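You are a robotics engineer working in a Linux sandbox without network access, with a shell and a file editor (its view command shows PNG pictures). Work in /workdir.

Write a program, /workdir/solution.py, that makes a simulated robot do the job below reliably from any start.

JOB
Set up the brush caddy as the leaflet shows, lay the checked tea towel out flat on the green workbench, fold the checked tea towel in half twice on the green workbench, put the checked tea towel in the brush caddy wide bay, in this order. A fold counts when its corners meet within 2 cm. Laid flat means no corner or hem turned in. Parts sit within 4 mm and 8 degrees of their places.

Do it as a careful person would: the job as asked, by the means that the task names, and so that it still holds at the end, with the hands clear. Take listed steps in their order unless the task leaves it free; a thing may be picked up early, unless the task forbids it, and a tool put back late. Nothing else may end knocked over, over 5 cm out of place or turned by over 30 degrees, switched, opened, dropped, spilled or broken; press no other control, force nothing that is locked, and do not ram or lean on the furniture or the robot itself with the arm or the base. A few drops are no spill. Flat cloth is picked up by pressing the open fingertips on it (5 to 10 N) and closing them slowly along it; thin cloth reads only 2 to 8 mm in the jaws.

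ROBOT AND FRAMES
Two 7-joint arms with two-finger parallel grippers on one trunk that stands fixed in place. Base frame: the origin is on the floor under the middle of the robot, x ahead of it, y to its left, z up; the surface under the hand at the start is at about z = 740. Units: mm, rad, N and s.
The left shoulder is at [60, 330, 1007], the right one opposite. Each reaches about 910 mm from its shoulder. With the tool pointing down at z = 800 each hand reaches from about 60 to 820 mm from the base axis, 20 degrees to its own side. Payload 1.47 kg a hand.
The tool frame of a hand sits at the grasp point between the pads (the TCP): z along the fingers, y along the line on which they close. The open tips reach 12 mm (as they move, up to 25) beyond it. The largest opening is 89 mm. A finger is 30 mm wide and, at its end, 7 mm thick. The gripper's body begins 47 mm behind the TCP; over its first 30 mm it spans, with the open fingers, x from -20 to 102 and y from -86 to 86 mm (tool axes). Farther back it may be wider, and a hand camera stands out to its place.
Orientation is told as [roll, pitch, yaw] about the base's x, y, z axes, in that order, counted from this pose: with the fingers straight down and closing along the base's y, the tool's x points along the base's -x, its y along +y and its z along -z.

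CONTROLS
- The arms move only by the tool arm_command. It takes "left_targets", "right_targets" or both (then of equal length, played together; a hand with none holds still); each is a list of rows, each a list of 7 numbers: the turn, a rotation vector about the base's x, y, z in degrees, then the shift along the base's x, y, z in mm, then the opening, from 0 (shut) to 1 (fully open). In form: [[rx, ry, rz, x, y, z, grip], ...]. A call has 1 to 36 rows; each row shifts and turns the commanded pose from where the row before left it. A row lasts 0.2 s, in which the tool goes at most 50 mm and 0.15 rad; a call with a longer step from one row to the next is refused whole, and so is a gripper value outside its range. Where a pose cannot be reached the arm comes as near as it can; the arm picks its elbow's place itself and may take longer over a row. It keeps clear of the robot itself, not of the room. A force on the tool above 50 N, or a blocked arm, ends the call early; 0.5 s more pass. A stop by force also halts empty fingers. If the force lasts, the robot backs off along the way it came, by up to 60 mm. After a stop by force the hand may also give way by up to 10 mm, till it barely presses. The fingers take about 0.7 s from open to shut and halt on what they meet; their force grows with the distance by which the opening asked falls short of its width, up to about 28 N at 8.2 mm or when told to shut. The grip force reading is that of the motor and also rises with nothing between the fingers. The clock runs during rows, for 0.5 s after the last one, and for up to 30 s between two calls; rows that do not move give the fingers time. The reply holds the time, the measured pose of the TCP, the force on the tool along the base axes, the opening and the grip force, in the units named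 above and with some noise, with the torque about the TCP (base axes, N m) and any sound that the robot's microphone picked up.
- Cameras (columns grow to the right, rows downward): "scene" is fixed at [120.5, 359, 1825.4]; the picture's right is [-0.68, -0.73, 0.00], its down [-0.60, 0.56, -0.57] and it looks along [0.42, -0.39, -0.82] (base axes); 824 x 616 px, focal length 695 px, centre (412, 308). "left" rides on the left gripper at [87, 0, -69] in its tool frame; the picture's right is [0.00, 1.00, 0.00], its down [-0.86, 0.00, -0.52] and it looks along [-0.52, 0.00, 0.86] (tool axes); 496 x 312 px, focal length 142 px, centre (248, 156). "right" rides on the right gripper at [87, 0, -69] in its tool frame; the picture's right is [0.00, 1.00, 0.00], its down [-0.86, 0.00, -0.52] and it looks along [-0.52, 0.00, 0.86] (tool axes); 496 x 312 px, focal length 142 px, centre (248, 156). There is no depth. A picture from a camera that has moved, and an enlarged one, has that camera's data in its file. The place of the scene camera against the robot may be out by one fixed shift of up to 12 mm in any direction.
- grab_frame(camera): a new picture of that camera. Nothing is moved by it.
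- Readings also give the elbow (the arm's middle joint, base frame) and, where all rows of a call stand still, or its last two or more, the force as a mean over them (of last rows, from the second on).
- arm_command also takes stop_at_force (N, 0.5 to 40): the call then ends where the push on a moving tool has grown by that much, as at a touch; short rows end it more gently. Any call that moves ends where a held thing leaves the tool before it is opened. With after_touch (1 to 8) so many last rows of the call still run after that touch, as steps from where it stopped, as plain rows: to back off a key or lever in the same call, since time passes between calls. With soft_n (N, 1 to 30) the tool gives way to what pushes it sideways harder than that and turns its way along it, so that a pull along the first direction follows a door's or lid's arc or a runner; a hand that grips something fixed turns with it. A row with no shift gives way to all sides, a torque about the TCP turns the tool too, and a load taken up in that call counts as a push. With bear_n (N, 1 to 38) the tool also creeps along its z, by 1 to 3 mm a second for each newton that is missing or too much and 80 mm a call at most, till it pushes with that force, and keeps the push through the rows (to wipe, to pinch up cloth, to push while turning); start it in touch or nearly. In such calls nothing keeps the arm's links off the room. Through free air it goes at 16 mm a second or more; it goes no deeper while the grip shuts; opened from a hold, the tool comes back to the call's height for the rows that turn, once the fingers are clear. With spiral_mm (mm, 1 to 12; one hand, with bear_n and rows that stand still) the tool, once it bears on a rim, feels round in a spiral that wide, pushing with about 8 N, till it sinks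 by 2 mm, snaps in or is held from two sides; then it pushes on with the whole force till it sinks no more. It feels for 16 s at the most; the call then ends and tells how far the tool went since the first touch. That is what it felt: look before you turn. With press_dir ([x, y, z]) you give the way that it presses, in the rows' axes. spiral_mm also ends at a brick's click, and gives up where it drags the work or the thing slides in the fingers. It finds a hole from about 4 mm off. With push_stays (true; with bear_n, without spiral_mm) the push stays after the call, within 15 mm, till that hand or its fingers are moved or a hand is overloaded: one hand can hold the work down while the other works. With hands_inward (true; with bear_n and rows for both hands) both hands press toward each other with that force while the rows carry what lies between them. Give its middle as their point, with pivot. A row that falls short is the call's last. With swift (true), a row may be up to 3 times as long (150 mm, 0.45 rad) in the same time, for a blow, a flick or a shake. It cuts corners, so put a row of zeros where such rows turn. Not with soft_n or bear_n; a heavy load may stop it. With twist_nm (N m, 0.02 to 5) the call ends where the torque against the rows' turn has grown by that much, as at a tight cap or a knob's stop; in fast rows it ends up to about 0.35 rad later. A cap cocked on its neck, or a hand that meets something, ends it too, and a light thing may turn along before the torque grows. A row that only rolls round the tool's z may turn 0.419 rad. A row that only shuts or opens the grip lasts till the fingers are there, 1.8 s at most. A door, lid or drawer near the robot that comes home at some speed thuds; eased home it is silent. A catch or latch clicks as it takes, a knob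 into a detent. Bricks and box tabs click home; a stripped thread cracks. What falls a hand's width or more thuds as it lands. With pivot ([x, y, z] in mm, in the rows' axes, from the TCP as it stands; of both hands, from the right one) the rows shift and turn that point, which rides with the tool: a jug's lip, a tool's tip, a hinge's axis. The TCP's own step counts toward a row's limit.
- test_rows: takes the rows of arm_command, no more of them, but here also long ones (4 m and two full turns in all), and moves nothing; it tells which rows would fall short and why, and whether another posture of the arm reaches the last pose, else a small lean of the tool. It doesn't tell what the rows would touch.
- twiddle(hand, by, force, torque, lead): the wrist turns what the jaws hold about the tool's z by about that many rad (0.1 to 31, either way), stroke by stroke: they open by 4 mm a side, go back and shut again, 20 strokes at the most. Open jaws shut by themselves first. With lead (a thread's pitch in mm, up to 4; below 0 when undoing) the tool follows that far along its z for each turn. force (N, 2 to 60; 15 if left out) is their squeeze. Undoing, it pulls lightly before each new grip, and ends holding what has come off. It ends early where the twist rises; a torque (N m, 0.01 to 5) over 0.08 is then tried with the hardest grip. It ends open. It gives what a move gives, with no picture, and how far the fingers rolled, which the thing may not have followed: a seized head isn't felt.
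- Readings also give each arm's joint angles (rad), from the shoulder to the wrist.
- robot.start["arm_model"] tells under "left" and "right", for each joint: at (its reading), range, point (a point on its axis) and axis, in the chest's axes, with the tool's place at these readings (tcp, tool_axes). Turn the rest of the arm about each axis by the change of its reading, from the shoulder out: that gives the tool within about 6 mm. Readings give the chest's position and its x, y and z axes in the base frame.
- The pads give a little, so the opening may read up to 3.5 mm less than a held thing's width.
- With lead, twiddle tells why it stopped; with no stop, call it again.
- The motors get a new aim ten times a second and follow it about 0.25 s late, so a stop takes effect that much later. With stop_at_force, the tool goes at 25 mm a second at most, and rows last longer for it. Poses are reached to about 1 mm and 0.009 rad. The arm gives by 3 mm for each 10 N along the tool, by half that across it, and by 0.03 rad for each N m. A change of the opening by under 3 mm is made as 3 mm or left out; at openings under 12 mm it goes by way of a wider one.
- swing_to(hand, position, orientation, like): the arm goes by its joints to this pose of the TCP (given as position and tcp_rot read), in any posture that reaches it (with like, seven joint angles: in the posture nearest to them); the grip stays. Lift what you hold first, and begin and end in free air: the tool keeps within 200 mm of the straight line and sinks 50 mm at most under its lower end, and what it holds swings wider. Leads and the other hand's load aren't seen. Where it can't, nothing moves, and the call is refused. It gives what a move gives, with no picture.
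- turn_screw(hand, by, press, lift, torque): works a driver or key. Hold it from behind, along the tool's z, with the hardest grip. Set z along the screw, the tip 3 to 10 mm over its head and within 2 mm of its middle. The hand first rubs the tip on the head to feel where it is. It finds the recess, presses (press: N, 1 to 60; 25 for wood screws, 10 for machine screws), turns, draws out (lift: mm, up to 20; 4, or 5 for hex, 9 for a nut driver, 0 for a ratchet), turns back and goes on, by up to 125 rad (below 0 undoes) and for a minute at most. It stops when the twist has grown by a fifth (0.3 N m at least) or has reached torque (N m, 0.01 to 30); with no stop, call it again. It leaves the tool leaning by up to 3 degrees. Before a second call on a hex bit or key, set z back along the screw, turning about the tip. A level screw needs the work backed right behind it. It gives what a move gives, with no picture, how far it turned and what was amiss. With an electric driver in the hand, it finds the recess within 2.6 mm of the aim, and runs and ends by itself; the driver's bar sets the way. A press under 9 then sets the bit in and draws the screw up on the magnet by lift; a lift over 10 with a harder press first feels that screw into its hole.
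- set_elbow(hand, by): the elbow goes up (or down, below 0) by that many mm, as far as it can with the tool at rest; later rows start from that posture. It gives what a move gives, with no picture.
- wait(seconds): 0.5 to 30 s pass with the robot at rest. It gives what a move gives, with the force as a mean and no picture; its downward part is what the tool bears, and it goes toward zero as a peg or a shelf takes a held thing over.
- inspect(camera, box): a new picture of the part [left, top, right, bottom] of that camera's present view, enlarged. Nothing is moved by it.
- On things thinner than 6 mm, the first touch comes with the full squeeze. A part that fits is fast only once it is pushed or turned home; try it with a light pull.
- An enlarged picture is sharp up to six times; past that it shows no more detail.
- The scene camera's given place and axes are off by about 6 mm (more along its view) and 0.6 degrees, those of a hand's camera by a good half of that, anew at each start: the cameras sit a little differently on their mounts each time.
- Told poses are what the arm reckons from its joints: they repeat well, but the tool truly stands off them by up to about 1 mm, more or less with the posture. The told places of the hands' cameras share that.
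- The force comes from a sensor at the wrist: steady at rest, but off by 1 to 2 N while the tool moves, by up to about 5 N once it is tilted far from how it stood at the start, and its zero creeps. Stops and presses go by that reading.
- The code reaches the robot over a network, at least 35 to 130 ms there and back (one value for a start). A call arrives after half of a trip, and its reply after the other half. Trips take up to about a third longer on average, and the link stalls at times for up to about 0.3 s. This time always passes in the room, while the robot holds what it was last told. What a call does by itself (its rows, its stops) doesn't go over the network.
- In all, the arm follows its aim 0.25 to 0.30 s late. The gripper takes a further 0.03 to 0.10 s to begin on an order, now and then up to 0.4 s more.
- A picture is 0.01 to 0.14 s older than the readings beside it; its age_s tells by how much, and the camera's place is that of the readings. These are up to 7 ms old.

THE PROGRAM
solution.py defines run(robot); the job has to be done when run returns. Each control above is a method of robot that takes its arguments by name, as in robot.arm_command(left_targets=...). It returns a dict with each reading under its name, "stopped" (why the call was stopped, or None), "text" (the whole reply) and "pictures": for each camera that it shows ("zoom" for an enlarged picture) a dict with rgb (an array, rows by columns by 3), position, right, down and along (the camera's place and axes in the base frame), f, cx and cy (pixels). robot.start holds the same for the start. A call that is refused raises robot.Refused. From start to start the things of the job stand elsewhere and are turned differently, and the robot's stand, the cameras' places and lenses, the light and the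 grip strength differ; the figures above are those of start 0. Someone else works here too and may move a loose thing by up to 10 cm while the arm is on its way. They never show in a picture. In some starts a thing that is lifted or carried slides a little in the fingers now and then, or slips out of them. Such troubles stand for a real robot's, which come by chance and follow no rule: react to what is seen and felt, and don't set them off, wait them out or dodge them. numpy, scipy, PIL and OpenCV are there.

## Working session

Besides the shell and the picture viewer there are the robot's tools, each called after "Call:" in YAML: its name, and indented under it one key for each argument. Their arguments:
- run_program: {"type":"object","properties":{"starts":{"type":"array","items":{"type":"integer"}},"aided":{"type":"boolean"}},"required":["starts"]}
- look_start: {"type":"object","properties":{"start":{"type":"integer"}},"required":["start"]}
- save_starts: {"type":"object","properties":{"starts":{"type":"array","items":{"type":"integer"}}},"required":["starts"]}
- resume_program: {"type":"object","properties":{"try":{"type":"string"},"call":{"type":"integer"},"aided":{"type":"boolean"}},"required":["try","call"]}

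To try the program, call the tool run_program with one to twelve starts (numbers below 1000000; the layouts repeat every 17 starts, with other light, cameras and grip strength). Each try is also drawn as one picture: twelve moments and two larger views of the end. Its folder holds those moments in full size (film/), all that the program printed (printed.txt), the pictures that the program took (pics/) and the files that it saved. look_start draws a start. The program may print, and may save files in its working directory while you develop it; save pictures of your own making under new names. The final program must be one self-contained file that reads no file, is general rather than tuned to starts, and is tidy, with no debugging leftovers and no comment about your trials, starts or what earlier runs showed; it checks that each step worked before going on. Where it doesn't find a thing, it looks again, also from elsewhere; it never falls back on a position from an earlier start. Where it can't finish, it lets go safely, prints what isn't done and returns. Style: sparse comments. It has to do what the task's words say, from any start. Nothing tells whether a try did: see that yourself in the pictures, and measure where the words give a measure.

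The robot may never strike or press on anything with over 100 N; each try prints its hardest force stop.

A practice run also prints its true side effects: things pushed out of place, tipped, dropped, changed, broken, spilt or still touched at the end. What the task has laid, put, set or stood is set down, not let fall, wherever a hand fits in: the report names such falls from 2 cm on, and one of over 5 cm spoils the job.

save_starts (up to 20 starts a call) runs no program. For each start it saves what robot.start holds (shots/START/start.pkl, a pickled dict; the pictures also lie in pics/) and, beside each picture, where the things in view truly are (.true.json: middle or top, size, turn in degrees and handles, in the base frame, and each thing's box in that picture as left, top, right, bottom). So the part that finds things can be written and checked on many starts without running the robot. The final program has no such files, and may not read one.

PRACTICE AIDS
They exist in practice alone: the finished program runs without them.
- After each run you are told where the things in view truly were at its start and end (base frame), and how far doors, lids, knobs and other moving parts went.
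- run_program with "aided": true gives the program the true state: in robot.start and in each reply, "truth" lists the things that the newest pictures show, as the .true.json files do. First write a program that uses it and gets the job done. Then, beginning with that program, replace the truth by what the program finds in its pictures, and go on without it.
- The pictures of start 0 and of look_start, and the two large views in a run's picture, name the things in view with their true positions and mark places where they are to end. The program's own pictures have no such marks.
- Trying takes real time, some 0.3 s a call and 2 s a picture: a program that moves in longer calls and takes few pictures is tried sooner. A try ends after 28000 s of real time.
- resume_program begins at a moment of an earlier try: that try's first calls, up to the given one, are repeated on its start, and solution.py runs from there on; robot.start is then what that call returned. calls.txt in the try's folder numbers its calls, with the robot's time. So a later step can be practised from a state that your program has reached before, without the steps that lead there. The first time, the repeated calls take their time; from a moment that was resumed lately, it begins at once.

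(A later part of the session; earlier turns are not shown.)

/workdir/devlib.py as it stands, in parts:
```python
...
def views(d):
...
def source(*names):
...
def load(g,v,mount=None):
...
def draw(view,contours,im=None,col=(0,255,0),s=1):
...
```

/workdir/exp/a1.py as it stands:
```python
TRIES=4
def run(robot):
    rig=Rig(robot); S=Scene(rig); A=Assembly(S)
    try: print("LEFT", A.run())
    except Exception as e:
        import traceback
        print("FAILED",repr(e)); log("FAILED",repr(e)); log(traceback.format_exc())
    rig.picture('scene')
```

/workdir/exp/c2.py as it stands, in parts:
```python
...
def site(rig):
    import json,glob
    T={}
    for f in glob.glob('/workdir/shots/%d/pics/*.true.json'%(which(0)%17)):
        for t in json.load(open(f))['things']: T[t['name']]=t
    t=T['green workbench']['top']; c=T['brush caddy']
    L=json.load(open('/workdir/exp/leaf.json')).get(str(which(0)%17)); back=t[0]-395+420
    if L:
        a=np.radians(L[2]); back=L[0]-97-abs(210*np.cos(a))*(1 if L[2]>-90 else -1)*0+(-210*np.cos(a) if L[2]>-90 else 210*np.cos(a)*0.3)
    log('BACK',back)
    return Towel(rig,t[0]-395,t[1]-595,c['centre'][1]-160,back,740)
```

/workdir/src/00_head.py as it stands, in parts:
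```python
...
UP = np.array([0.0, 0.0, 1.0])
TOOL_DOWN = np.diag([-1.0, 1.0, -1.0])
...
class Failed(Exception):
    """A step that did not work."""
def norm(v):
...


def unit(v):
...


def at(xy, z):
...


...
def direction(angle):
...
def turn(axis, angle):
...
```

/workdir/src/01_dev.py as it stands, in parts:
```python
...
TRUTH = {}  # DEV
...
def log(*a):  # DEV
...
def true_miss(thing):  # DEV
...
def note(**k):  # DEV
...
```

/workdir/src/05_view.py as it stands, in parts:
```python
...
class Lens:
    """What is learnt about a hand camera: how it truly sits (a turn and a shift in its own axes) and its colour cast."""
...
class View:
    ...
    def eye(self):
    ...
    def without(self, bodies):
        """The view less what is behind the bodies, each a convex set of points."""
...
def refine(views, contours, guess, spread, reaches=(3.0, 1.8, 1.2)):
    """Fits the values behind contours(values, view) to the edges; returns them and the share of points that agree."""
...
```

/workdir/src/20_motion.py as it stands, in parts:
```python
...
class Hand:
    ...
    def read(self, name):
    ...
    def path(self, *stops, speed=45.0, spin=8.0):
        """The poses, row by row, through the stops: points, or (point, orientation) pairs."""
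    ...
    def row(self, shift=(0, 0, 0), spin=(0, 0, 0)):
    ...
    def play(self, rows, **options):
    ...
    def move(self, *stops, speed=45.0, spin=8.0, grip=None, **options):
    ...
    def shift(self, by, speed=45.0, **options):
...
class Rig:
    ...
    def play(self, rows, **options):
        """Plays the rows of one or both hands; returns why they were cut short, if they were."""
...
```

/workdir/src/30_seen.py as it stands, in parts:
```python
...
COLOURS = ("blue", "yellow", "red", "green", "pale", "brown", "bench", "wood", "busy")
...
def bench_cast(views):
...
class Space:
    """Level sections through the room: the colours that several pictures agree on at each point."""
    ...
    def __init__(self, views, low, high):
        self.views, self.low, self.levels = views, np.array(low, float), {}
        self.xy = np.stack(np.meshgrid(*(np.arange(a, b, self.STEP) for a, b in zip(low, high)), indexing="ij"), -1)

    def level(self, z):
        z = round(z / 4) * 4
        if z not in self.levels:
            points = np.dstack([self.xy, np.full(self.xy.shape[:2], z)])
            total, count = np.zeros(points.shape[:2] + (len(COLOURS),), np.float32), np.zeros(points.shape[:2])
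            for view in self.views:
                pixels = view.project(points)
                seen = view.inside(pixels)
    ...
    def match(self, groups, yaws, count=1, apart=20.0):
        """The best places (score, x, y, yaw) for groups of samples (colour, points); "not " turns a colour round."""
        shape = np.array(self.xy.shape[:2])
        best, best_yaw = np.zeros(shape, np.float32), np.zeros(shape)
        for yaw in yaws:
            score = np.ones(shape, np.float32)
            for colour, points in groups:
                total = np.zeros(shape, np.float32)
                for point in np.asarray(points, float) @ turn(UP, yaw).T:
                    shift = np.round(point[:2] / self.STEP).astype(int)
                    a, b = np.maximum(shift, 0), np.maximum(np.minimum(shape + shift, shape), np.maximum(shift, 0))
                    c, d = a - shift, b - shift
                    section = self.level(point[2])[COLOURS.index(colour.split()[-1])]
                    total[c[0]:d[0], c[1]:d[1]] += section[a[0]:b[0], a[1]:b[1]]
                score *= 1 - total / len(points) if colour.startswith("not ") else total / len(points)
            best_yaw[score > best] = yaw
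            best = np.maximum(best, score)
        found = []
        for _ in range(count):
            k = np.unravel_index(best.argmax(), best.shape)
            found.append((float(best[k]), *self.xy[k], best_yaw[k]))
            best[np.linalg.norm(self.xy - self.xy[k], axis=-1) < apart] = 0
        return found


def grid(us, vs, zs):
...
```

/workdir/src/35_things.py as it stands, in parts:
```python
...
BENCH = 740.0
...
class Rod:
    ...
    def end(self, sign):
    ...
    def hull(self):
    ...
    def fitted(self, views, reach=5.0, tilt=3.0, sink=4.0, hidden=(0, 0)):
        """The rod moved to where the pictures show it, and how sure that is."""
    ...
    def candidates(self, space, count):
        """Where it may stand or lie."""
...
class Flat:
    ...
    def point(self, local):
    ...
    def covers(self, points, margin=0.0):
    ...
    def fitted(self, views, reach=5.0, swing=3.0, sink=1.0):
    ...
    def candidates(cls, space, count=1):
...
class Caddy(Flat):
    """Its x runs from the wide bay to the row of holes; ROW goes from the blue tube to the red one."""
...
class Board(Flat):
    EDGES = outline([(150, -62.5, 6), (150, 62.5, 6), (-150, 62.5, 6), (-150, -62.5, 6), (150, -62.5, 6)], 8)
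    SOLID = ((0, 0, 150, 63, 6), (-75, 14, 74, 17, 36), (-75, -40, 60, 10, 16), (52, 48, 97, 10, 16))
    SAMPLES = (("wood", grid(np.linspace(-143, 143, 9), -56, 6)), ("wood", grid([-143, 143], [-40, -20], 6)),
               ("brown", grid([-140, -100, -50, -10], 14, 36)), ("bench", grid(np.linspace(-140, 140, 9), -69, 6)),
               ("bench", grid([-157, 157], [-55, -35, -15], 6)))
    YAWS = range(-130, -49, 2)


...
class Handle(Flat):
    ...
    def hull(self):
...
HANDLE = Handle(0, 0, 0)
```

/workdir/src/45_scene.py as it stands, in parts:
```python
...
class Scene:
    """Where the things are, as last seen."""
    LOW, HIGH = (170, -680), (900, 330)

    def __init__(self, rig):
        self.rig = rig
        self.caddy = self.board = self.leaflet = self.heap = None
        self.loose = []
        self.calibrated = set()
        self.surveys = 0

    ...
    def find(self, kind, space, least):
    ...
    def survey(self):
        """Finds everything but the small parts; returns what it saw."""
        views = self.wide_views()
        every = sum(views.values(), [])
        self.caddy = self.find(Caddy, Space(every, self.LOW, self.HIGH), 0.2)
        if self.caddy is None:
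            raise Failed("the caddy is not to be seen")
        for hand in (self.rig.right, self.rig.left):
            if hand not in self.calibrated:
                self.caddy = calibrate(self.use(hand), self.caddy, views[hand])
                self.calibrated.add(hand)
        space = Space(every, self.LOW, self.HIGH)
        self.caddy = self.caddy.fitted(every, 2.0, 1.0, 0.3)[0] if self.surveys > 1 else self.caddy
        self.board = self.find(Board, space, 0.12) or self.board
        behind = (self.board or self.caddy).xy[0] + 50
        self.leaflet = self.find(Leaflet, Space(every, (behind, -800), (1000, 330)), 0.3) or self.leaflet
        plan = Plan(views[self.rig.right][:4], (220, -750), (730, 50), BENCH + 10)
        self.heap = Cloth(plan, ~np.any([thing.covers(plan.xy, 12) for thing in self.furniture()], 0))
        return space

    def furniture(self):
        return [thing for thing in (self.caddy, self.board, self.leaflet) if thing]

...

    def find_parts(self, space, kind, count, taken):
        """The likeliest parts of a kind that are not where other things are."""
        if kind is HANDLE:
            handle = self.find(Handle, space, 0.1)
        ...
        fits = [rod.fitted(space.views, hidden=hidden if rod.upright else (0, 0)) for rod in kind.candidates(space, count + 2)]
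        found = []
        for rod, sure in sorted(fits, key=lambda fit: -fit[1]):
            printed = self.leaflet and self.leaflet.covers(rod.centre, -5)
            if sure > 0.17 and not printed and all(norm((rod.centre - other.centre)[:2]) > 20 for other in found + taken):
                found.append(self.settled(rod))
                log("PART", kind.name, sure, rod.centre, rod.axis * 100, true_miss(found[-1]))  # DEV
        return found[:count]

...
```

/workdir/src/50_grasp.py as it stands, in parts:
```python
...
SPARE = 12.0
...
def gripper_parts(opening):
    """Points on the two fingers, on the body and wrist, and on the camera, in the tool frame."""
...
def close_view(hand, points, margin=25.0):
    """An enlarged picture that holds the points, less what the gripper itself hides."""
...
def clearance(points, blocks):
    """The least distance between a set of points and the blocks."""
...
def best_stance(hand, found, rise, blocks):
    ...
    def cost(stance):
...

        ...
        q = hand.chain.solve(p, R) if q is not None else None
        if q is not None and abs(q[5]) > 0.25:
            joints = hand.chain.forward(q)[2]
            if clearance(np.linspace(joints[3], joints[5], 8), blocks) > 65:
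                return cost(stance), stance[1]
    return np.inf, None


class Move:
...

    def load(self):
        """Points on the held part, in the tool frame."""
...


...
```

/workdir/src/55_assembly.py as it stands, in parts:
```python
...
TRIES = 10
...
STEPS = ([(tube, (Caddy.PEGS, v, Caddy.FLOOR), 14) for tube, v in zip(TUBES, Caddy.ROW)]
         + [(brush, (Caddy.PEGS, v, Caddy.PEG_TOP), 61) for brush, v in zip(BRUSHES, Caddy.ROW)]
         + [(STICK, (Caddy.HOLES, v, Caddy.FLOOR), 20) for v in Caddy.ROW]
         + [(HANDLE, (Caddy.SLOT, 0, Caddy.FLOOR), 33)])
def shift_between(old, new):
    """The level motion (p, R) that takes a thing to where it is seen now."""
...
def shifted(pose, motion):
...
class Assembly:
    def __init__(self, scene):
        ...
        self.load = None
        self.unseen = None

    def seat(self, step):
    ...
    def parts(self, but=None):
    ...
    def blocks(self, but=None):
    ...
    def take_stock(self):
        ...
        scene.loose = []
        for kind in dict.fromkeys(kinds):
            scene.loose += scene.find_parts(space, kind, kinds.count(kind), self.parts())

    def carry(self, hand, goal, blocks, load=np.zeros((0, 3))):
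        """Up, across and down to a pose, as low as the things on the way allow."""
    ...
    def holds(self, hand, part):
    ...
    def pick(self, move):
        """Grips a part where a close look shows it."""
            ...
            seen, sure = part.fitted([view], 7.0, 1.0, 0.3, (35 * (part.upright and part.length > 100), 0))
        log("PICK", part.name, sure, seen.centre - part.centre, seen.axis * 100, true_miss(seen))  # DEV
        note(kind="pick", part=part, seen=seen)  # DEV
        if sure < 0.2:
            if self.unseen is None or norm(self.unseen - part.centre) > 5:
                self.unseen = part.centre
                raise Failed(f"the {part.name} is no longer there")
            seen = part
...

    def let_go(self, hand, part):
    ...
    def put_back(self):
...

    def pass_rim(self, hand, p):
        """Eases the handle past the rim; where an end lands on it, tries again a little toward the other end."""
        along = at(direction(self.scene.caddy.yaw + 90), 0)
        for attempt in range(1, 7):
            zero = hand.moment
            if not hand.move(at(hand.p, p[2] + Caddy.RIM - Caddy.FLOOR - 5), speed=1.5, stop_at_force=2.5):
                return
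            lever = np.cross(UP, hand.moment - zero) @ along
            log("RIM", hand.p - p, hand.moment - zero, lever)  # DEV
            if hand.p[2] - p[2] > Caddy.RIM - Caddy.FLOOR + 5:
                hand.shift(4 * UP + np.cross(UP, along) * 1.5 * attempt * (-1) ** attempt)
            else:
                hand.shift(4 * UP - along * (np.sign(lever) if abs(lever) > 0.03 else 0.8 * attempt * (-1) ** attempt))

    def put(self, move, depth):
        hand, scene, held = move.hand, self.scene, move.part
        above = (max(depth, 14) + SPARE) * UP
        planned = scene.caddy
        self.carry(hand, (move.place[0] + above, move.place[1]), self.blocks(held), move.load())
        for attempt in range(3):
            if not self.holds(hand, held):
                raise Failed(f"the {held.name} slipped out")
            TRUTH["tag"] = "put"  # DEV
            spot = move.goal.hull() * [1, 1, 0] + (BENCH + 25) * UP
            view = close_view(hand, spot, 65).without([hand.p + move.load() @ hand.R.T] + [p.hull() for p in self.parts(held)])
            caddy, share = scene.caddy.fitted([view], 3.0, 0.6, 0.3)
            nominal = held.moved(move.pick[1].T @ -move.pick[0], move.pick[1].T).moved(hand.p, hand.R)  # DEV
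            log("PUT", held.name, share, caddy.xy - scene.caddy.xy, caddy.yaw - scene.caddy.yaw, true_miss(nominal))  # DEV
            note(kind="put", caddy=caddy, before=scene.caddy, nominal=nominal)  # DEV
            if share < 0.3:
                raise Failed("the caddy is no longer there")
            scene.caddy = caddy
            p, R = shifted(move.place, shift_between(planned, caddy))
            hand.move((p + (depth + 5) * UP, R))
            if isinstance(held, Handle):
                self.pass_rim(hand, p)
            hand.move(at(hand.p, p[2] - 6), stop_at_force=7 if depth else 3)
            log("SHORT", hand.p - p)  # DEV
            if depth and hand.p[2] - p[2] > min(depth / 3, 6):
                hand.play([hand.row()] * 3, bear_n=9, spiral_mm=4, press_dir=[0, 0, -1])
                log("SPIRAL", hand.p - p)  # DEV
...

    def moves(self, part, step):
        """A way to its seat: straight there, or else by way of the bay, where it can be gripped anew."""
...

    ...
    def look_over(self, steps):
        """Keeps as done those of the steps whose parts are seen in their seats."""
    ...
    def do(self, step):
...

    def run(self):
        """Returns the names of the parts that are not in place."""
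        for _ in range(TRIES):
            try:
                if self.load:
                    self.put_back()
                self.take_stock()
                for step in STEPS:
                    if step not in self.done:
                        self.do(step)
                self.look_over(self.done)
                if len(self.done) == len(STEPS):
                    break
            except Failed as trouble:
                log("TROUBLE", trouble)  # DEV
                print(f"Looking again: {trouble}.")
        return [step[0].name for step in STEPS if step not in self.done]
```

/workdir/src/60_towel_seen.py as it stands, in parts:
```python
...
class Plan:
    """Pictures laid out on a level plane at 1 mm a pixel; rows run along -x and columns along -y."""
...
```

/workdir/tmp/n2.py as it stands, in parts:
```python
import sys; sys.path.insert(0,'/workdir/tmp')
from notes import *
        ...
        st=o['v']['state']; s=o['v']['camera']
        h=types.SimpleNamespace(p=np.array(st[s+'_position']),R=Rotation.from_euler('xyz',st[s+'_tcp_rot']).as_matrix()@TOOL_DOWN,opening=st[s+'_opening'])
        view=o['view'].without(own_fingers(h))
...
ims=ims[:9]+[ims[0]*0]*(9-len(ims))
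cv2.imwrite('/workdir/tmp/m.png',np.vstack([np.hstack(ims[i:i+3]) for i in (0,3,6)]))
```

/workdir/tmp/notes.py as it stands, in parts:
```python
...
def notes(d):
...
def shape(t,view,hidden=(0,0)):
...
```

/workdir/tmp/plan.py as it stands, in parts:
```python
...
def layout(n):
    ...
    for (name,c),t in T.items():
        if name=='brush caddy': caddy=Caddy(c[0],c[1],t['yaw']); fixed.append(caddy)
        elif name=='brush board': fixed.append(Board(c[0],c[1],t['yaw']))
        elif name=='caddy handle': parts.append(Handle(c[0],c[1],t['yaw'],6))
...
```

```bash
cd /workdir && cat > tmp/n3.py <<'E'
import sys; sys.path.insert(0,'/workdir/tmp')
from notes import *
import types
def in_hand(view, hand, part, spread=(1.5,3,6,4)):
    edges = part.contours(view, (0, 0), part) if isinstance(part, Rod) else part.carry(part.EDGES)
    pads = hand.p + 14 * hand.R[:, 2]
    across, down = unit(np.cross(hand.R[:, 1], UP)), -UP
    def motion(x):
        R = turn(hand.R[:, 1], x[3])
        return pads - R @ pads + x[0] * across + x[1] * hand.R[:, 1] + x[2] * down, R
    def contours(x, view):
        p, R = motion(x)
        return p + edges[0] @ R.T, edges[1] @ R.T, edges[2]
    fits = [refine([view], contours, [0, 0, slip, tilt], spread, (4.0,3.0,1.8,1.2)) for slip, tilt in ((0, 0), (5, 0), (10, 0), (0, 5), (0, -5))]
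    x, share = max(fits, key=lambda fit: fit[1] - 0.004 * norm(fit[0]))
    return x, share, motion(x), contours(x,view), fits
ims=[]
for d in sorted(glob.glob('/workdir/runs/029_*')):
    s=''
    for o in notes(d):
        if o['kind']!='put': continue
        st=o['v']['state']; c=o['v']['camera']; N=o['nominal']
        h=types.SimpleNamespace(p=np.array(st[c+'_position']),R=Rotation.from_euler('xyz',st[c+'_tcp_rot']).as_matrix()@TOOL_DOWN,opening=st[c+'_opening'])
        *fingers, body, _ = gripper_parts(h.opening)
        own = [finger[finger[:, 2] > -35] for finger in fingers] + [body[body[:, 2] > -60]]
        view=o['view'].without([h.p+q@h.R.T for q in own])
        x,q,m,con,fits=in_hand(view,h,N)
        T=[t for t in o['v']['truth'] if t['name'].replace(' stencil','').replace('caddy h','h')==N.name]
        C=[t for t in o['v']['truth'] if t['name']=='brush caddy']
        if not T or not C: continue
        cen=N.centre+(45*UP if N.name=='handle' else 0); t=min(T,key=lambda t:norm(cen-t['centre']))
        ec=o['caddy'].point([80,0,0])[:2]-Caddy(*C[0]['centre'][:2],C[0]['yaw']).point([80,0,0])[:2]
        ec=o['caddy'].xy-C[0]['centre'][:2]
        e0=cen-t['centre']-at(ec,0); e1=m[0]+m[1]@cen-t['centre']-at(ec,0)
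        if norm(e0)>3.5 or norm(e1)>3.5 or abs(x[3])>2 or N.name=='handle':
            print(d[-2:],N.name,c[0],'q%.2f'%q,x.round(1),'before',e0.round(1),'after',e1.round(1),t['tilt'])
            im=devlib.draw(view,con); im[view.hidden>0]//=2; cv2.putText(im,d[-2:]+N.name,(5,20),0,.6,(0,255,255),2); ims.append(np.uint8(255*(im/255)**0.6))
ims=ims[:20]+[ims[0]*0]*(20-len(ims))
cv2.imwrite('/workdir/tmp/m.png',cv2.resize(np.vstack([np.hstack(ims[i:i+4]) for i in range(0,20,4)]),None,fx=.85,fy=.85))
E
python3 tmp/n3.py
```

```text
51 blue tube l q1.09 [ 0.6  0.1  0.2 -4.2] before [ 1.  -1.  -1.7] after [ 0.1  0.5 -1.5] 180
51 blue brush l q0.82 [ 0.4 -0.3  5.  -2.1] before [-0.4 -0.5 -0.1] after [-1.   1.3 -5.1] 0
51 handle r q0.96 [-0.2  0.8  0.  -2.7] before [-0.1  0.5  2.3] after [-1.9 -0.2  3.7] 0
52 blue tube l q1.09 [ 1.  -0.6  2.2 -2.9] before [-0.5 -1.   1.3] after [-0.9  0.8 -0.6] 0
52 paste stick r q1.03 [-0.8  0.8  1.  -2.9] before [0.3 0.2 1.3] after [-0.5  0.1  0.7] 1
52 handle r q0.91 [-0.6  0.4 -0.4  1.5] before [-0.9  0.7 -1.7] after [ 0.9  0.3 -2. ] 1
53 red tube r q0.77 [1.5 0.1 0.9 4.2] before [ 3.1  2.1 -0.3] after [ 3.2  2.  -1.1] 0
53 blue brush l q0.75 [ 0.4 -0.   0.8 -2.4] before [ 1.  -3.3 -0.3] after [-0.  -1.5 -1.1] 0
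53 yellow brush l q0.78 [ 0.1  0.4  3.2 -2.5] before [ 1.5 -2.   0.4] after [ 0.3 -0.6 -2.8] 0
53 paste stick l q1.03 [ 0.   0.1  4.7 -3. ] before [ 1.2 -3.2  5.3] after [ 0.8 -2.   0.6] 2
53 paste stick l q0.86 [-0.2 -0.4  4.4 -9.6] before [ 1.1 -3.3  2.9] after [ 0.5  0.4 -1.2] 10
53 paste stick l q0.89 [ -0.4  -0.3   4.6 -11.2] before [ 1.  -4.3  2.8] after [ 0.1 -0.1 -1.4] 11
53 paste stick l q1.02 [ 0.3 -0.2  2.7 -2.6] before [ 1.1 -2.1  1.8] after [ 0.9 -0.8 -0.9] 1
53 handle r q0.98 [ 0.  -0.6  0.4  0.1] before [ 0.3 -1.3 -2. ] after [ 0.4 -0.7 -2.5] 1
55 blue brush l q0.82 [ 0.1 -0.2  2.  -2.2] before [-0.1 -0.3 -0.3] after [-0.7  1.2 -2.3] 0
55 yellow brush l q0.79 [ 0.5 -0.1  4.6 -2.3] before [ 0.2 -0.4 -0.5] after [-0.7  1.4 -5.1] 0
55 handle r q0.85 [ 1.7  1.2  0.8 -4.5] before [2.6 1.4 0.6] after [-2.5 -0.  -2.4] 0
56 red tube l q1.04 [ 1.3  0.3  1.2 -6.9] before [ 0.9 -0.1 -1.3] after [-1.  -2.5 -1.7] 1
56 blue brush r q0.67 [ 0.3 -0.6  0.1 -2.1] before [ 1.2 -1.   0.1] after [-0.5 -0.4 -0. ] 0
56 red brush r q0.82 [ 0.3 -0.5  4.4 -1.7] before [-0.2 -0.5  0.5] after [-1.7  0.1 -3.9] 0
56 handle r q0.88 [-0.4 -0.9 -3.  -1.2] before [-0.5  0.1 -1.2] after [-1.1  0.9  2.4] 0
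59 blue tube l q1.04 [ 1.1  0.   0.8 -3.2] before [-0.5 -0.8 -1. ] after [-0.6  1.2 -1.4] 179
59 yellow brush l q0.73 [ 0.1  0.2  2.9 -2.7] before [ 0.7 -0.6 -1.2] after [-0.4  1.  -4.1] 0
59 handle r q0.94 [-0.5 -0.7 -4.  -0.9] before [-0.2  0.4  2. ] after [-0.3  1.1  6.4] 3
59 handle r q0.79 [-0.8  0.   1.3  4.9] before [-0.   0.9  1.3] after [ 4.6  1.2 -2.2] 5
59 handle r q0.89 [-0.4 -0.7 -3.9  4.1] before [-2.8 -3.   1.6] after [ 0.6 -1.9  3.4] 7
60 blue tube l q0.95 [-1.2  1.3 -4.9  0.8] before [-0.2  3.5 -5.4] after [-0.1  1.6 -0.5] 0
60 yellow tube r q1.05 [ 1.3 -0.1 -0.7 -2.5] before [ 0.9  0.2 -0.6] after [ 0.4 -1.3  0.4] 180
60 red tube r q1.00 [-0.2 -1.2 -1.1  1.5] before [-1.7 -3.9 -5.4] after [-1.7 -2.4 -4.3] 1
60 blue brush l q0.75 [-0.1  0.9  1.1  0.6] before [-2.6  5.8 -6.3] after [-3.1  4.9 -7.4] 0
60 blue brush l q0.82 [-0.3  1.4  1.5  1.8] before [-1.9  7.7 -6.8] after [-2.4  5.7 -8.2] 1
60 blue brush l q0.82 [-0.4  1.   0.9  2. ] before [-2.9  6.9 -7.8] after [-2.9  4.9 -8.7] 2
60 handle r q0.96 [ 0.9 -0.2 -2.6 -5.6] before [-1.5 -0.2 -1.5] after [-6.5 -0.   4.2] 0
61 yellow tube l q1.09 [ 1.   0.4  1.  -2.5] before [ 1.2  0.1 -0.1] after [-0.5 -0.3 -0.9] 1
61 yellow brush l q0.77 [ 0.1 -0.7  2.5 -2.8] before [-0.2 -2.  -0.6] after [-0.7  0.1 -3.1] 0
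61 red brush r q0.77 [ 0.  -0.1  6.2 -0.5] before [ 0.  -0.  -0.4] after [-0.4 -0.  -6.6] 1
61 handle r q0.94 [ 0.4 -0.4 -1.6  1.5] before [ 0.9 -0.1 -1. ] after [ 1.7  0.3 -0.2] 1
62 blue brush l q0.75 [ 0.3 -0.3  0.3 -2.2] before [-0.4 -2.3  0.1] after [-1.1 -0.5 -0.2] 0
62 yellow brush l q0.78 [ 0.1 -0.8  2.9 -2.2] before [-0.6 -0.9 -0.8] after [-0.7  0.9 -3.6] 0
62 paste stick l q0.98 [ 0.5  0.4 -0.4  0.6] before [-0.2 -3.2 -0.9] after [ 0.2 -3.7 -0.5] 89
62 paste stick r q0.94 [-0.6  0.3  0.1 -2.8] before [1.6 0.4 1. ] after [1.1 0.5 1.4] 0
62 handle r q0.97 [ 0.   0.4 -1.8 -2.2] before [-0.3  0.9  0.5] after [-1.9  0.4  3.4] 1
63 red tube l q0.83 [ 1.2 -0.2  4.4 -1.5] before [-0.3  0.2  0.5] after [-1.4  1.6 -3.9] 0
63 yellow brush l q0.73 [ 0.4  0.1 12.  -0.2] before [ 0.1 -0.7  0. ] after [ -0.2  -0.3 -12. ] 0
63 handle r q0.91 [ 0.3  0.8 10.9  3.5] before [-1.  1. -2.] after [  1.2   0.2 -11. ] 0
65 blue tube r q1.08 [ 0.5  0.8  2.8 -2.2] before [-1.8  0.9 -0.3] after [-2.8 -0.1 -3.1] 2
65 blue brush r q0.82 [ 0.   0.4  4.  -1.8] before [0.8 1.3 3.5] after [-0.3  0.6 -0.5] 0
65 red brush r q0.71 [ 0.4  0.8  1.1 -2.2] before [ 1.1  0.5 -0.6] after [-0.9 -0.3 -1.7] 0
65 handle r q0.95 [-0.9  0.6 -0.4 -0.2] before [-0.8 -0.1 -0.4] after [-0.  -0.6  0.1] 0
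67 handle r q0.94 [ 0.4 -0.2  1.5  4. ] before [-1.  -0.5 -0.7] after [ 1.6 -0.3 -4.2] 0
```

View /workdir/tmp/m.png

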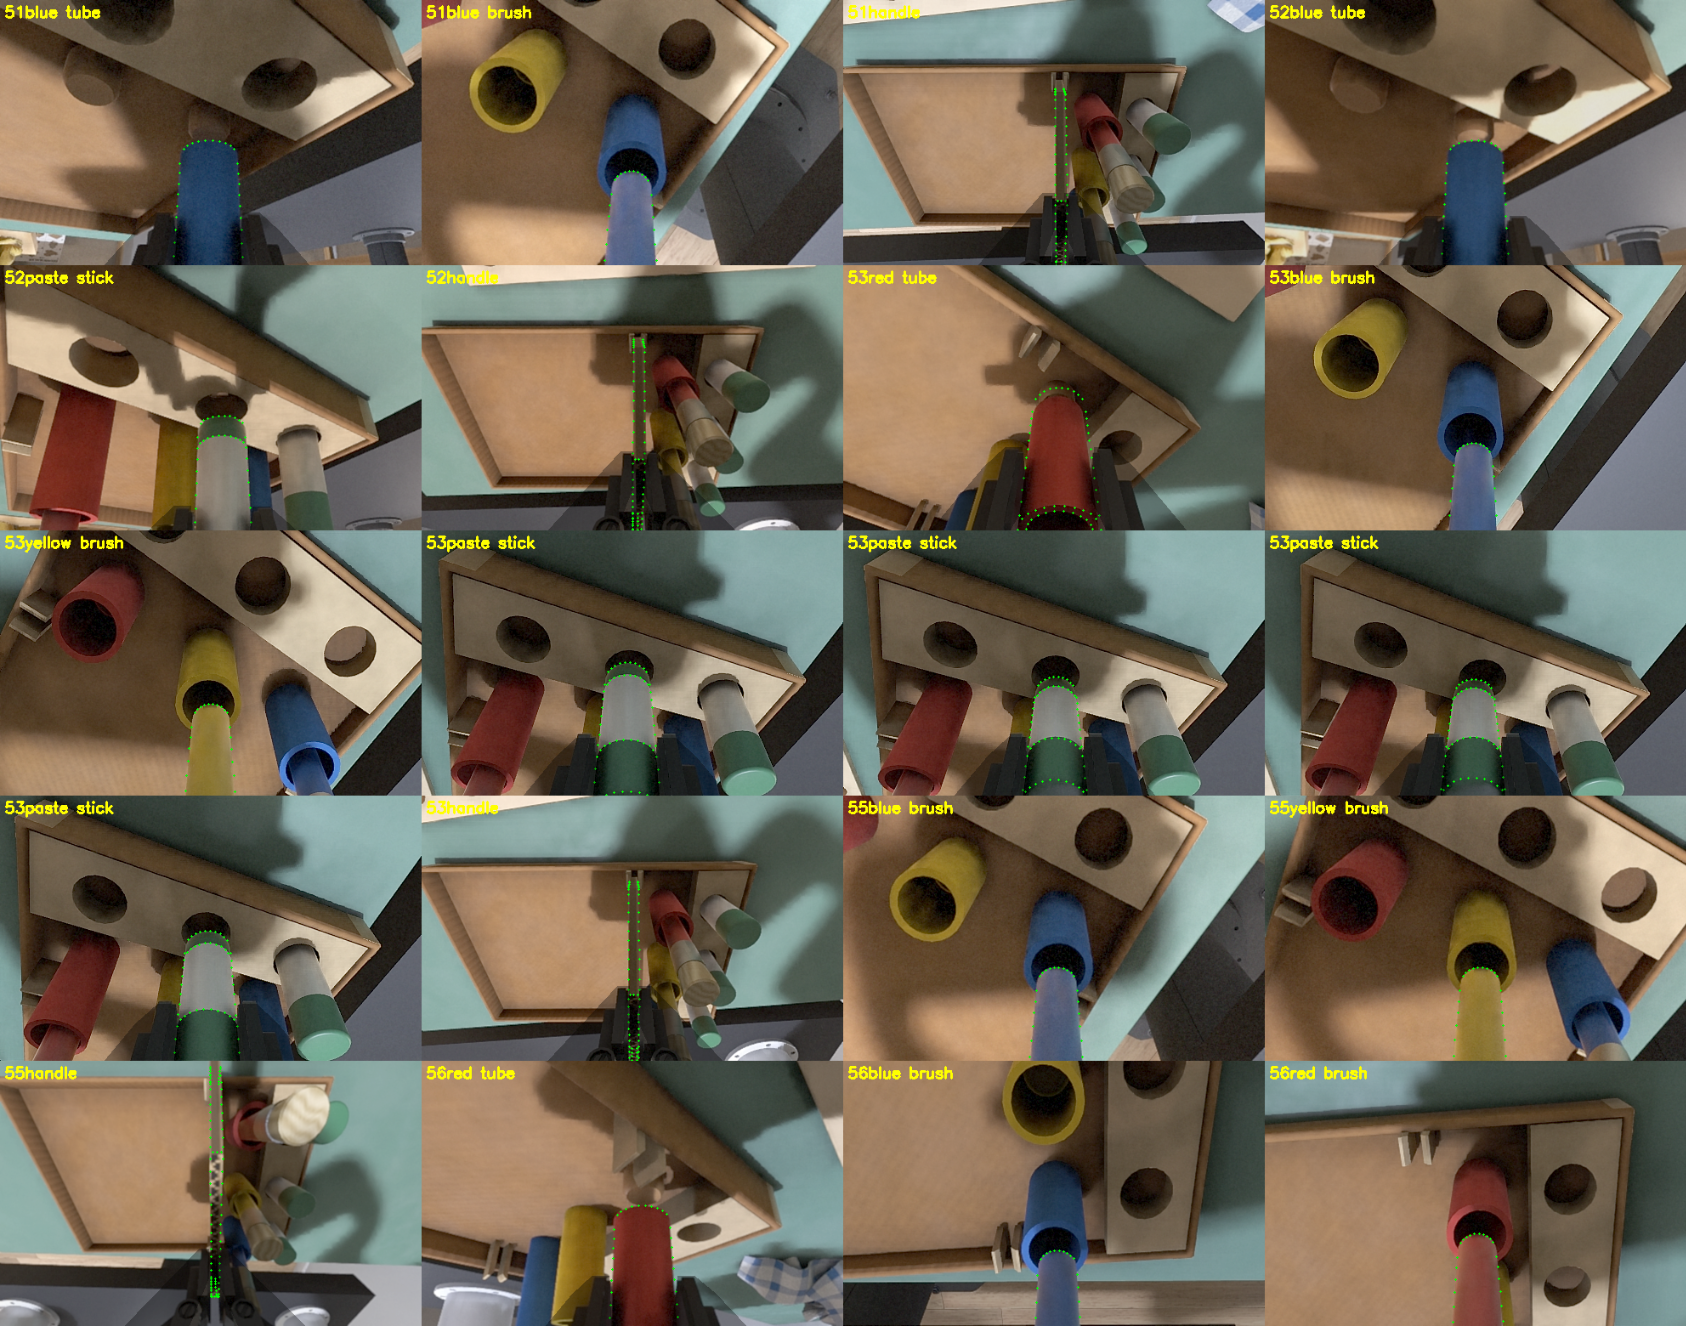

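```bash
cd /workdir && cat > tmp/b1.py <<'E'
import sys,glob,pickle,time; sys.path.insert(0,'/workdir')
import devlib
g=devlib.source(); globals().update(g)
def wide(d):
    vs=devlib.views(d); last={}
    for v in vs[:24]:
        if v['tag']=='pick': break
        last[v['camera']]=v
    V=[]
    for s in('left','right'):
        lens=Lens(); lens.error=[v for v in vs if v['camera']==s and v['tag'] in('pick','put','check')][0]['mount'] if any(v['camera']==s and v['tag']=='pick' for v in vs) else np.zeros(6)
        W=[devlib.load(g,v,lens) for v in vs[:13] if v['camera']==s and v['tag']=='wide']; lens.cast=bench_cast(W); V+=W
    T={}
    for v in vs[:13]:
        for t in v['truth'] or []: T[(t['name'],tuple(t.get('centre',[0])))]=t
    return V,list(T.values())
if __name__=='__main__':
  ims=[]
  for s in sys.argv[1:]:
    V,T=wide(glob.glob('/workdir/runs/029_start'+s)[0]); sp=Space(V,(170,-1060),(900,400))
    L=sp.level(744); im=np.dstack([L[6],L[7],L[5]])[::-1,::-1]
    P=Plan(V,(170,-1060),(900,400),744)
    ims.append(np.hstack([cv2.resize(np.uint8(P.rgb[...,::-1]),(730,365)),cv2.resize(np.uint8(255*im.clip(0,1)),(730,365))]))
    print(s,V[0].lens.cast,V[-1].lens.cast,[(round(a,2),b.xy) for a,b in Board.candidates(sp,3)])
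  cv2.imwrite('/workdir/tmp/m.png',np.vstack(ims))
E
python3 tmp/b1.py 60 65 52
```

```text
60 [0.1816206 0.2824812] [0.17809153 0.24208164] [(0.21, array([308., -91.])), (0.19, array([302., -52.])), (0.14, array([ 311., -112.]))]
65 [0.1937201  0.31146383] [0.18249798 0.29238987] [(0.27, array([ 389., -232.])), (0.26, array([ 641., -145.])), (0.22, array([ 389., -208.]))]
52 [0.19281769 0.17994356] [0.19115591 0.16306591] [(0.34, array([ 530., -109.])), (0.22, array([284., -64.])), (0.18, array([284., -22.]))]
```

View /workdir/tmp/m.png

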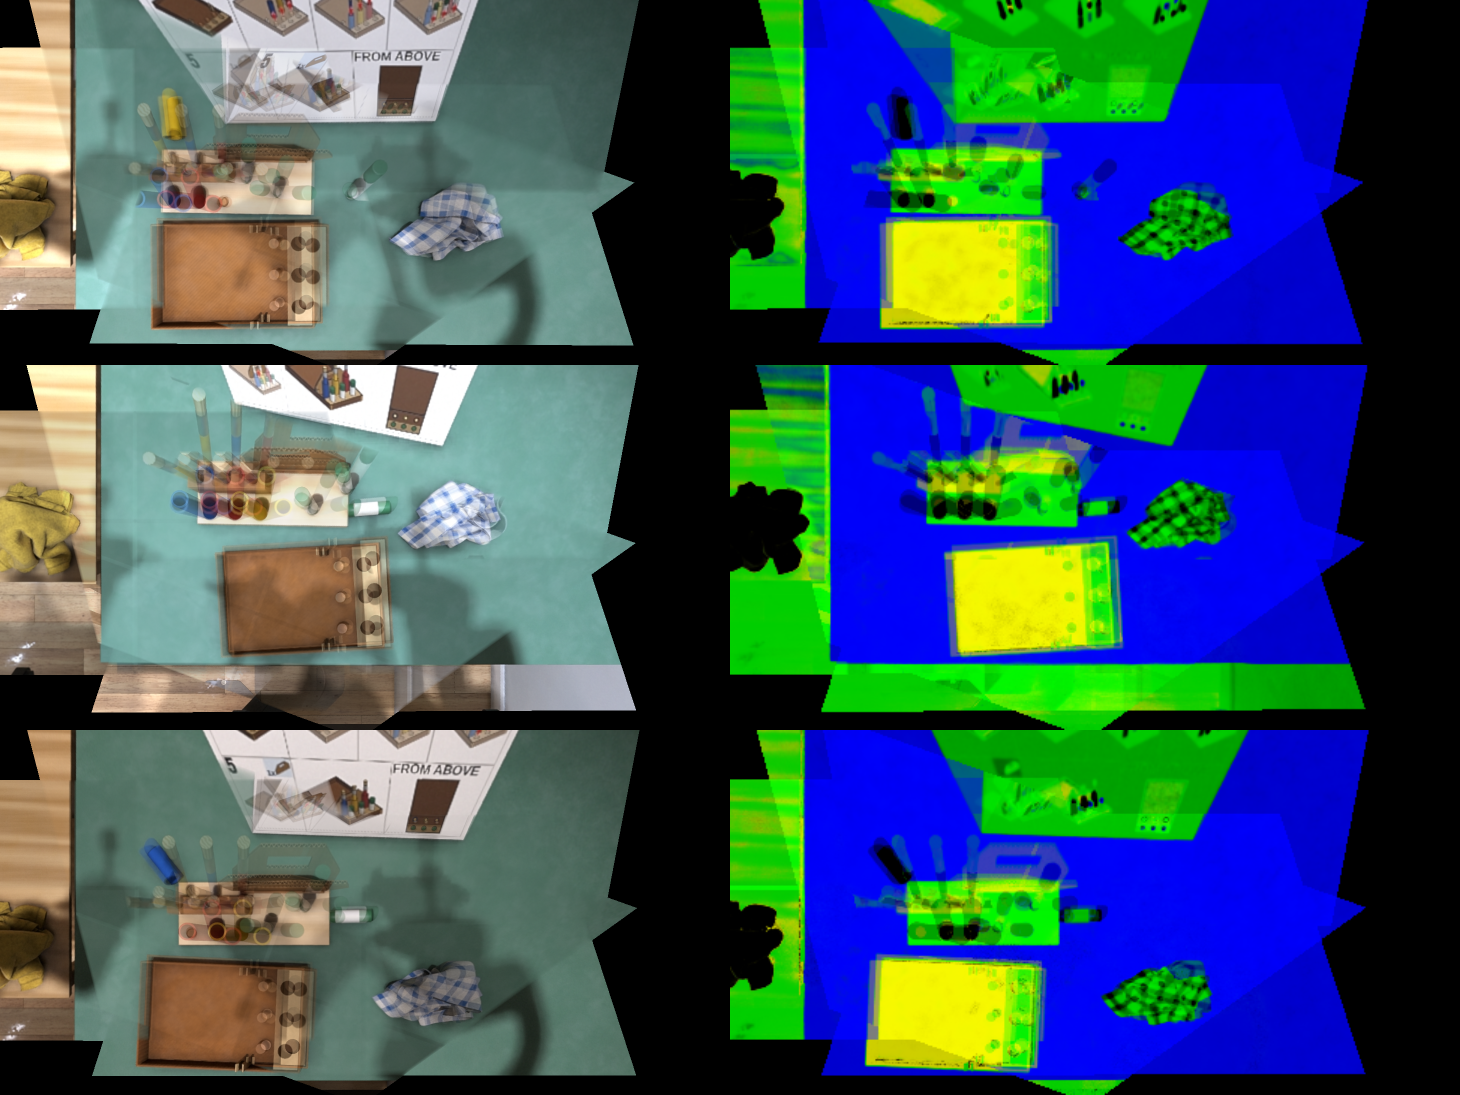

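```bash
cd /workdir && python3 - <<'E'
def sub(f,a,b,n=1):
    s=open(f).read(); assert s.count(a)>=1,(f,a); open(f,'w').write(s.replace(a,b) if n==0 else s.replace(a,b,n))
sub('src/30_seen.py','''indexing="ij"), -1)

    def level''','''indexing="ij"), -1)
        self.allowed = np.ones(self.xy.shape[:2], bool)

    def within(self, allowed):
        space = copy.copy(self)
        space.allowed = self.allowed & allowed
        return space

    def level''')
sub('src/30_seen.py','score = np.ones(shape, np.float32)','score = np.float32(self.allowed)')
sub('src/35_things.py','''("brown", grid([-140, -100, -50, -10], 14, 36)), ("bench"''','''("not bench", grid([-140, -100, -50, -10], 14, 36)), ("bench"''')
sub('src/45_scene.py','LOW, HIGH = (170, -680), (900, 330)','LOW, HIGH = (170, -680), (900, 380)')
sub('src/45_scene.py','''        self.loose = []
''','''        self.front = self.left_edge = None
        self.loose, self.doubted = [], []
''')
s=open('src/45_scene.py').read()
a=s.index('        space = Space(every, self.LOW, self.HIGH)\n'); b=s.index('        plan = Plan(views[self.rig.right][:4]')
s=s[:a]+'''        space = self.on_bench(Space(every, self.LOW, self.HIGH))
        self.caddy = self.caddy.fitted(every, 2.0, 1.0, 0.3)[0] if self.surveys > 1 else self.caddy
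        self.board = self.find(Board, space.within(~self.caddy.covers(space.xy, 30)), 0.12) or self.board
        behind = (self.board or self.caddy).xy[0] + 50
        self.leaflet = self.find(Leaflet, Space(every, (behind, -800), (1000, 330)), 0.3) or self.leaflet
'''+s[b:]
s=s.replace('''    def furniture(self):''','''    def on_bench(self, space):
        """Finds the bench's front and left edges; returns the space over it."""
        labels, _ = ndimage.label(ndimage.binary_opening(space.level(BENCH)[COLOURS.index("bench")] > 0.5, iterations=4))
        x, y = space.xy[labels == 1 + np.bincount(labels[labels > 0] - 1, minlength=1).argmax()].T
        self.front, self.left_edge = np.percentile(x, 0.3) - 3, np.percentile(y, 99.7) + 3
        log("BENCH", self.front, self.left_edge)  # DEV
        return space.within((space.xy[..., 0] > self.front) & (space.xy[..., 1] < self.left_edge))

    def furniture(self):''')
a=s.index('        found = []\n        for rod, sure'); b=s.index('                found.append(self.settled')
s=s[:a]+'''        found = []
        for rod, sure in sorted(fits, key=lambda fit: self.is_doubted(fit[0]) - fit[1]):
            printed = self.leaflet and self.leaflet.covers(rod.centre, -5)
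            others = np.array([b for other in found + taken for b in other.blocks()]).reshape(-1, 9)
            if sure > 0.15 and not printed and clearance(np.linspace(rod.foot, rod.head, 9), others) > 0:
'''+s[b:]
s=s.replace('''    def find_parts(self''','''    def is_doubted(self, part):
        return any(norm(centre - part.centre) < 8 for centre in self.doubted)

    def find_parts(self''')
open('src/45_scene.py','w').write(s)

sub('src/50_grasp.py','''        if q is not None and abs(q[5]) > 0.25:
''','''        if q is not None and abs(q[5]) > 0.25:
''')
sub('src/50_grasp.py','''                return cost(stance), stance[1]''','''                return cost(stance) + 10 * max(0, 0.7 - q[5]), stance[1]''')
sub('src/55_assembly.py','''        self.unseen = None
''','')
sub('src/55_assembly.py','''            if self.unseen is None or norm(self.unseen - part.centre) > 5:
                self.unseen = part.centre
''','''            if not self.scene.is_doubted(part):
                self.scene.doubted.append(part.centre)
''')
s=open('src/55_assembly.py').read()
a=s.index('    def pass_rim('); b=s.index('    def moves(')
s=s[:a]+'''    def pass_rim(self, hand, p):
        """Eases the handle past the rim; where an end lands on it, tries again a little toward the other end."""
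        along, rim = at(direction(self.scene.caddy.yaw + 90), 0), p[2] + Caddy.RIM - Caddy.FLOOR
        step = 0.0
        for attempt in range(1, 9):
            if not hand.move(at(hand.p, rim - 9), speed=1.5, stop_at_force=2.5):
                return
            on_jaws = hand.p[2] > rim + 7.5
            hand.shift(-0.8 * UP)
            pressed = hand.moment
            hand.shift(4 * UP)
            lever = np.cross(UP, pressed - hand.moment) @ along
            log("RIM", hand.p - p, pressed - hand.moment, lever)  # DEV
            if on_jaws:
                hand.shift(np.cross(UP, along) * 1.5 * attempt * (-1) ** attempt)
            else:
                step = -np.sign(lever) * (0.8 if lever * step > 0 else 1.4)
                hand.shift(step * along)

    def foot_error(self, hand, rod, view):
        """How far the foot of a held rod, whose height is known, has swung aside in the fingers."""
        points, tangents, signs = rod.contours(view, (0, 0), rod)
        pads, closing = hand.p + 14 * hand.R[:, 2], hand.R[:, 1]

        def moved(points, x):
            return pads + (points - pads) @ turn(closing, x[0]).T + x[1] * closing + x[2] * np.cross(closing, UP) + x[3] * UP

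        fits = [refine([view], lambda x, _: (moved(points, x), tangents, signs), [tilt, 0, 0, 0], [4, 2, 1.5, 0.7], (4, 3, 1.8, 1.2))
                for tilt in (0, -4, 4)]
        x, share = max(fits, key=lambda fit: fit[1] - 0.004 * abs(fit[0][0]))
        log("FOOT", x, share, moved(rod.foot, x) - rod.foot)  # DEV
        return at(moved(rod.foot, x) - rod.foot, 0) * (share > 0.5)

    def put(self, move, depth):
        hand, scene, held = move.hand, self.scene, move.part
        planned, slid = scene.caddy, 0.0
        self.carry(hand, (move.place[0] + (max(depth, 14) + SPARE + 4) * UP, move.place[1]), self.blocks(held), move.load())
        for attempt in range(5):
            if not self.holds(hand, held):
                raise Failed(f"the {held.name} slipped out")
            TRUTH["tag"] = "put"  # DEV
            now = move.carried().moved(-slid * UP, np.eye(3))
            view = close_view(hand, move.goal.hull() * [1, 1, 0] + (BENCH + 25) * UP, 65)
            caddy, share = scene.caddy.fitted([view.without([part.hull() for part in self.parts(held) + [now]])], 3.0, 0.6, 0.3)
            log("PUT", held.name, share, caddy.xy - scene.caddy.xy, caddy.yaw - scene.caddy.yaw, true_miss(now))  # DEV
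            note(kind="put", caddy=caddy, before=scene.caddy, nominal=now)  # DEV
            if share < 0.3:
                raise Failed("the caddy is no longer there")
            scene.caddy = caddy
            p, R = shifted(move.place, shift_between(planned, caddy))
            if attempt and isinstance(held, Rod):
                p -= self.foot_error(hand, now, view) + (0, 0, 2, -2, 0)[attempt] * np.cross(R[:, 1], UP)
            hand.move((at(p, min(hand.p[2], p[2] + depth + 10)), R))
            if isinstance(held, Handle):
                self.pass_rim(hand, p + slid * UP)
            if depth:
                hand.move(at(hand.p, p[2] + depth - 5), speed=2.5, stop_at_force=7) or hand.move(at(hand.p, p[2] - 6), stop_at_force=7)
            else:
                hand.move(p - 6 * UP, stop_at_force=3)
            log("SHORT", hand.p - p)  # DEV
            if depth and hand.p[2] - p[2] > 5:
                stuck = hand.p[2] - p[2] > depth - (13 if isinstance(held, Handle) else 2)
                if not stuck or attempt == 4:
                    hand.play([hand.row()] * 4, bear_n=10, press_dir=[0, 0, -1], **({"spiral_mm": 4} if stuck else {}))
                    log("PRESS", hand.p - p)  # DEV
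            short = hand.p[2] - p[2]
            if short < (max(depth - 4, 10) if isinstance(held, Rod) else 12):
                self.let_go(hand, held)
                return move.goal.moved(*shift_between(planned, caddy))
            slid = float(np.clip(short - depth, 0, 12))
            hand.move(at(hand.p, p[2] + depth + slid + 6))
        raise Failed(f"the {held.name} does not go in")

'''+s[b:]
s=s.replace('''        for kind in dict.fromkeys(kinds):
            scene.loose += scene.find_parts(space, kind, kinds.count(kind), self.parts())
''','''        for kind in dict.fromkeys(kinds):
            scene.loose += scene.find_parts(space, kind, kinds.count(kind), self.parts())
        return len(scene.loose) == len(kinds)
''')
a=s.index('    def run(self):')
s=s[:a]+'''    def run(self):
        """Returns the names of the parts that are not in place."""
        tried = []
        for attempt in range(TRIES):
            try:
                if self.load:
                    self.put_back()
                if not self.take_stock():
                    if tried:
                        self.look_over(tried)
                    if not self.take_stock() and attempt < TRIES - 3:
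                        raise Failed("not all parts are in sight")
                for step in STEPS:
                    if step not in self.done:
                        tried += [step] * (step not in tried)
                        self.do(step)
                self.look_over(self.done)
                if len(self.done) == len(STEPS):
                    break
            except Failed as trouble:
                log("TROUBLE", trouble)  # DEV
                print(f"Looking again: {trouble}.")
        return [step[0].name for step in STEPS if step not in self.done]


'''
open('src/55_assembly.py','w').write(s)
sub('src/50_grasp.py','''    def load(self):''','''    def carried(self):
        """The part where the hand holds it now."""
        R = self.hand.R @ self.pick[1].T
        return self.part.moved(self.hand.p - R @ self.pick[0], R)

    def load(self):''')
E
cat > tmp/b2.py <<'E'
import sys; sys.path.insert(0,'/workdir/tmp')
from b1 import *
g['true_miss']=lambda t:''; g['TRUTH']={}
for d in sorted(glob.glob('/workdir/runs/029_*')):
    V,T=wide(d); S=Scene(None); t0=time.time()
    S.caddy=S.find(Caddy,Space(V,S.LOW,S.HIGH),0.2); sp=S.on_bench(Space(V,S.LOW,S.HIGH))
    sp2=sp.within(~S.caddy.covers(sp.xy,30)); C=Board.candidates(sp2,3)
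    S.board=S.find(Board,sp2,0.12); S.leaflet=S.find(Leaflet,Space(V,(S.board.xy[0]+50,-800),(1000,330)),0.3)
    B=[t for t in T if t['name']=='green workbench'][0]['top']; b=[t for t in T if t['name']=='brush board'][0]['centre']
    s=d[-2:]+' bench %.0f %.0f board %.2f %s '%(S.front-B[0]+395,S.left_edge-B[1]-595,C[0][0],(S.board.xy-b[:2]).round())
    kinds=[x[0] for x in STEPS]; L=[]
    for k in dict.fromkeys(kinds):
        sure=[]; g['log']=lambda *a: sure.append(a[2]) if a[0] in('PART','FIND') else 0
        F=S.find_parts(sp,k,kinds.count(k),L); L+=F
        for i,f in enumerate(F):
            e=min(norm(f.centre+(45*UP if k is HANDLE else 0)-t['centre']) for t in T if t['name'].replace(' stencil','').replace('caddy h','h')==k.name)
            s+=' %.2f%s'%(sure[i],'' if e<3.5 else '!%.0f'%e)
        s+=''.join('(%.2f)'%x for x in sure[len(F):len(F)+1])+' MISSING'*(len(F)<kinds.count(k))
    print(s,'%.0fs'%(time.time()-t0))
E
python3 build.py exp/a1.py; python3 tmp/b2.py
```

```text
1878 lines
51 bench -5 4 board 0.52 [0. 0.]  0.36 0.61 0.54 0.36 0.42 0.44 0.47 0.45 0.40 0.39 8s
52 bench 0 6 board 0.71 [-0.  0.]  0.60 0.67 0.68 0.26 0.36(0.17) 0.34 0.57 0.42 0.40 0.36 7s
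53 bench 0 6 board 0.56 [-0.  0.]  0.38 0.88 0.79 0.28 0.40 0.47 0.55 0.52 0.51 0.38 7s
55 bench -5 8 board 0.77 [-0. -1.]  0.50 0.57(0.18) 0.42 0.36 0.55 0.46(0.22) 0.45 0.41 0.40 0.26 8s
56 bench -8 7 board 0.58 [-1.  1.]  0.67 0.66 0.44 0.46 0.47(0.16) 0.42 0.62 0.47 0.35 0.30 7s
59 bench -8 4 board 0.54 [-2.  0.]  0.41 0.64 0.48 0.32(0.18) 0.39(0.16) 0.39 0.47 0.39 0.37 0.41 7s
60 bench -3 6 board 0.33 [-0.  1.]  0.53 0.47 0.72 0.25 0.26 0.33 0.39 0.35 0.31 0.38 7s
61 bench -3 8 board 0.57 [-1.  1.]  0.83 0.48 0.64 0.41 0.44 0.35 0.63 0.43 0.42 0.44 7s
62 bench -8 7 board 0.56 [-1. -1.]  0.44 0.64 0.57 0.29(0.16) 0.36 0.37 0.44 0.41 0.38 0.28 7s
63 bench -3 5 board 0.84 [0. 0.]  0.67 0.52 0.61 0.26 0.23!5(0.19) 0.48(0.18) 0.49 0.47 0.44 0.44 7s
65 bench -4 5 board 0.37 [ 0. -0.]  0.60 0.56 0.58 0.34(0.19) 0.45 0.35 0.54 0.42 0.39 0.20 7s
67 bench -3 6 board 0.67 [-1.  0.]  0.81 0.80 0.64 0.27 0.32 0.41 0.46 0.42 0.41 0.28 7s
```

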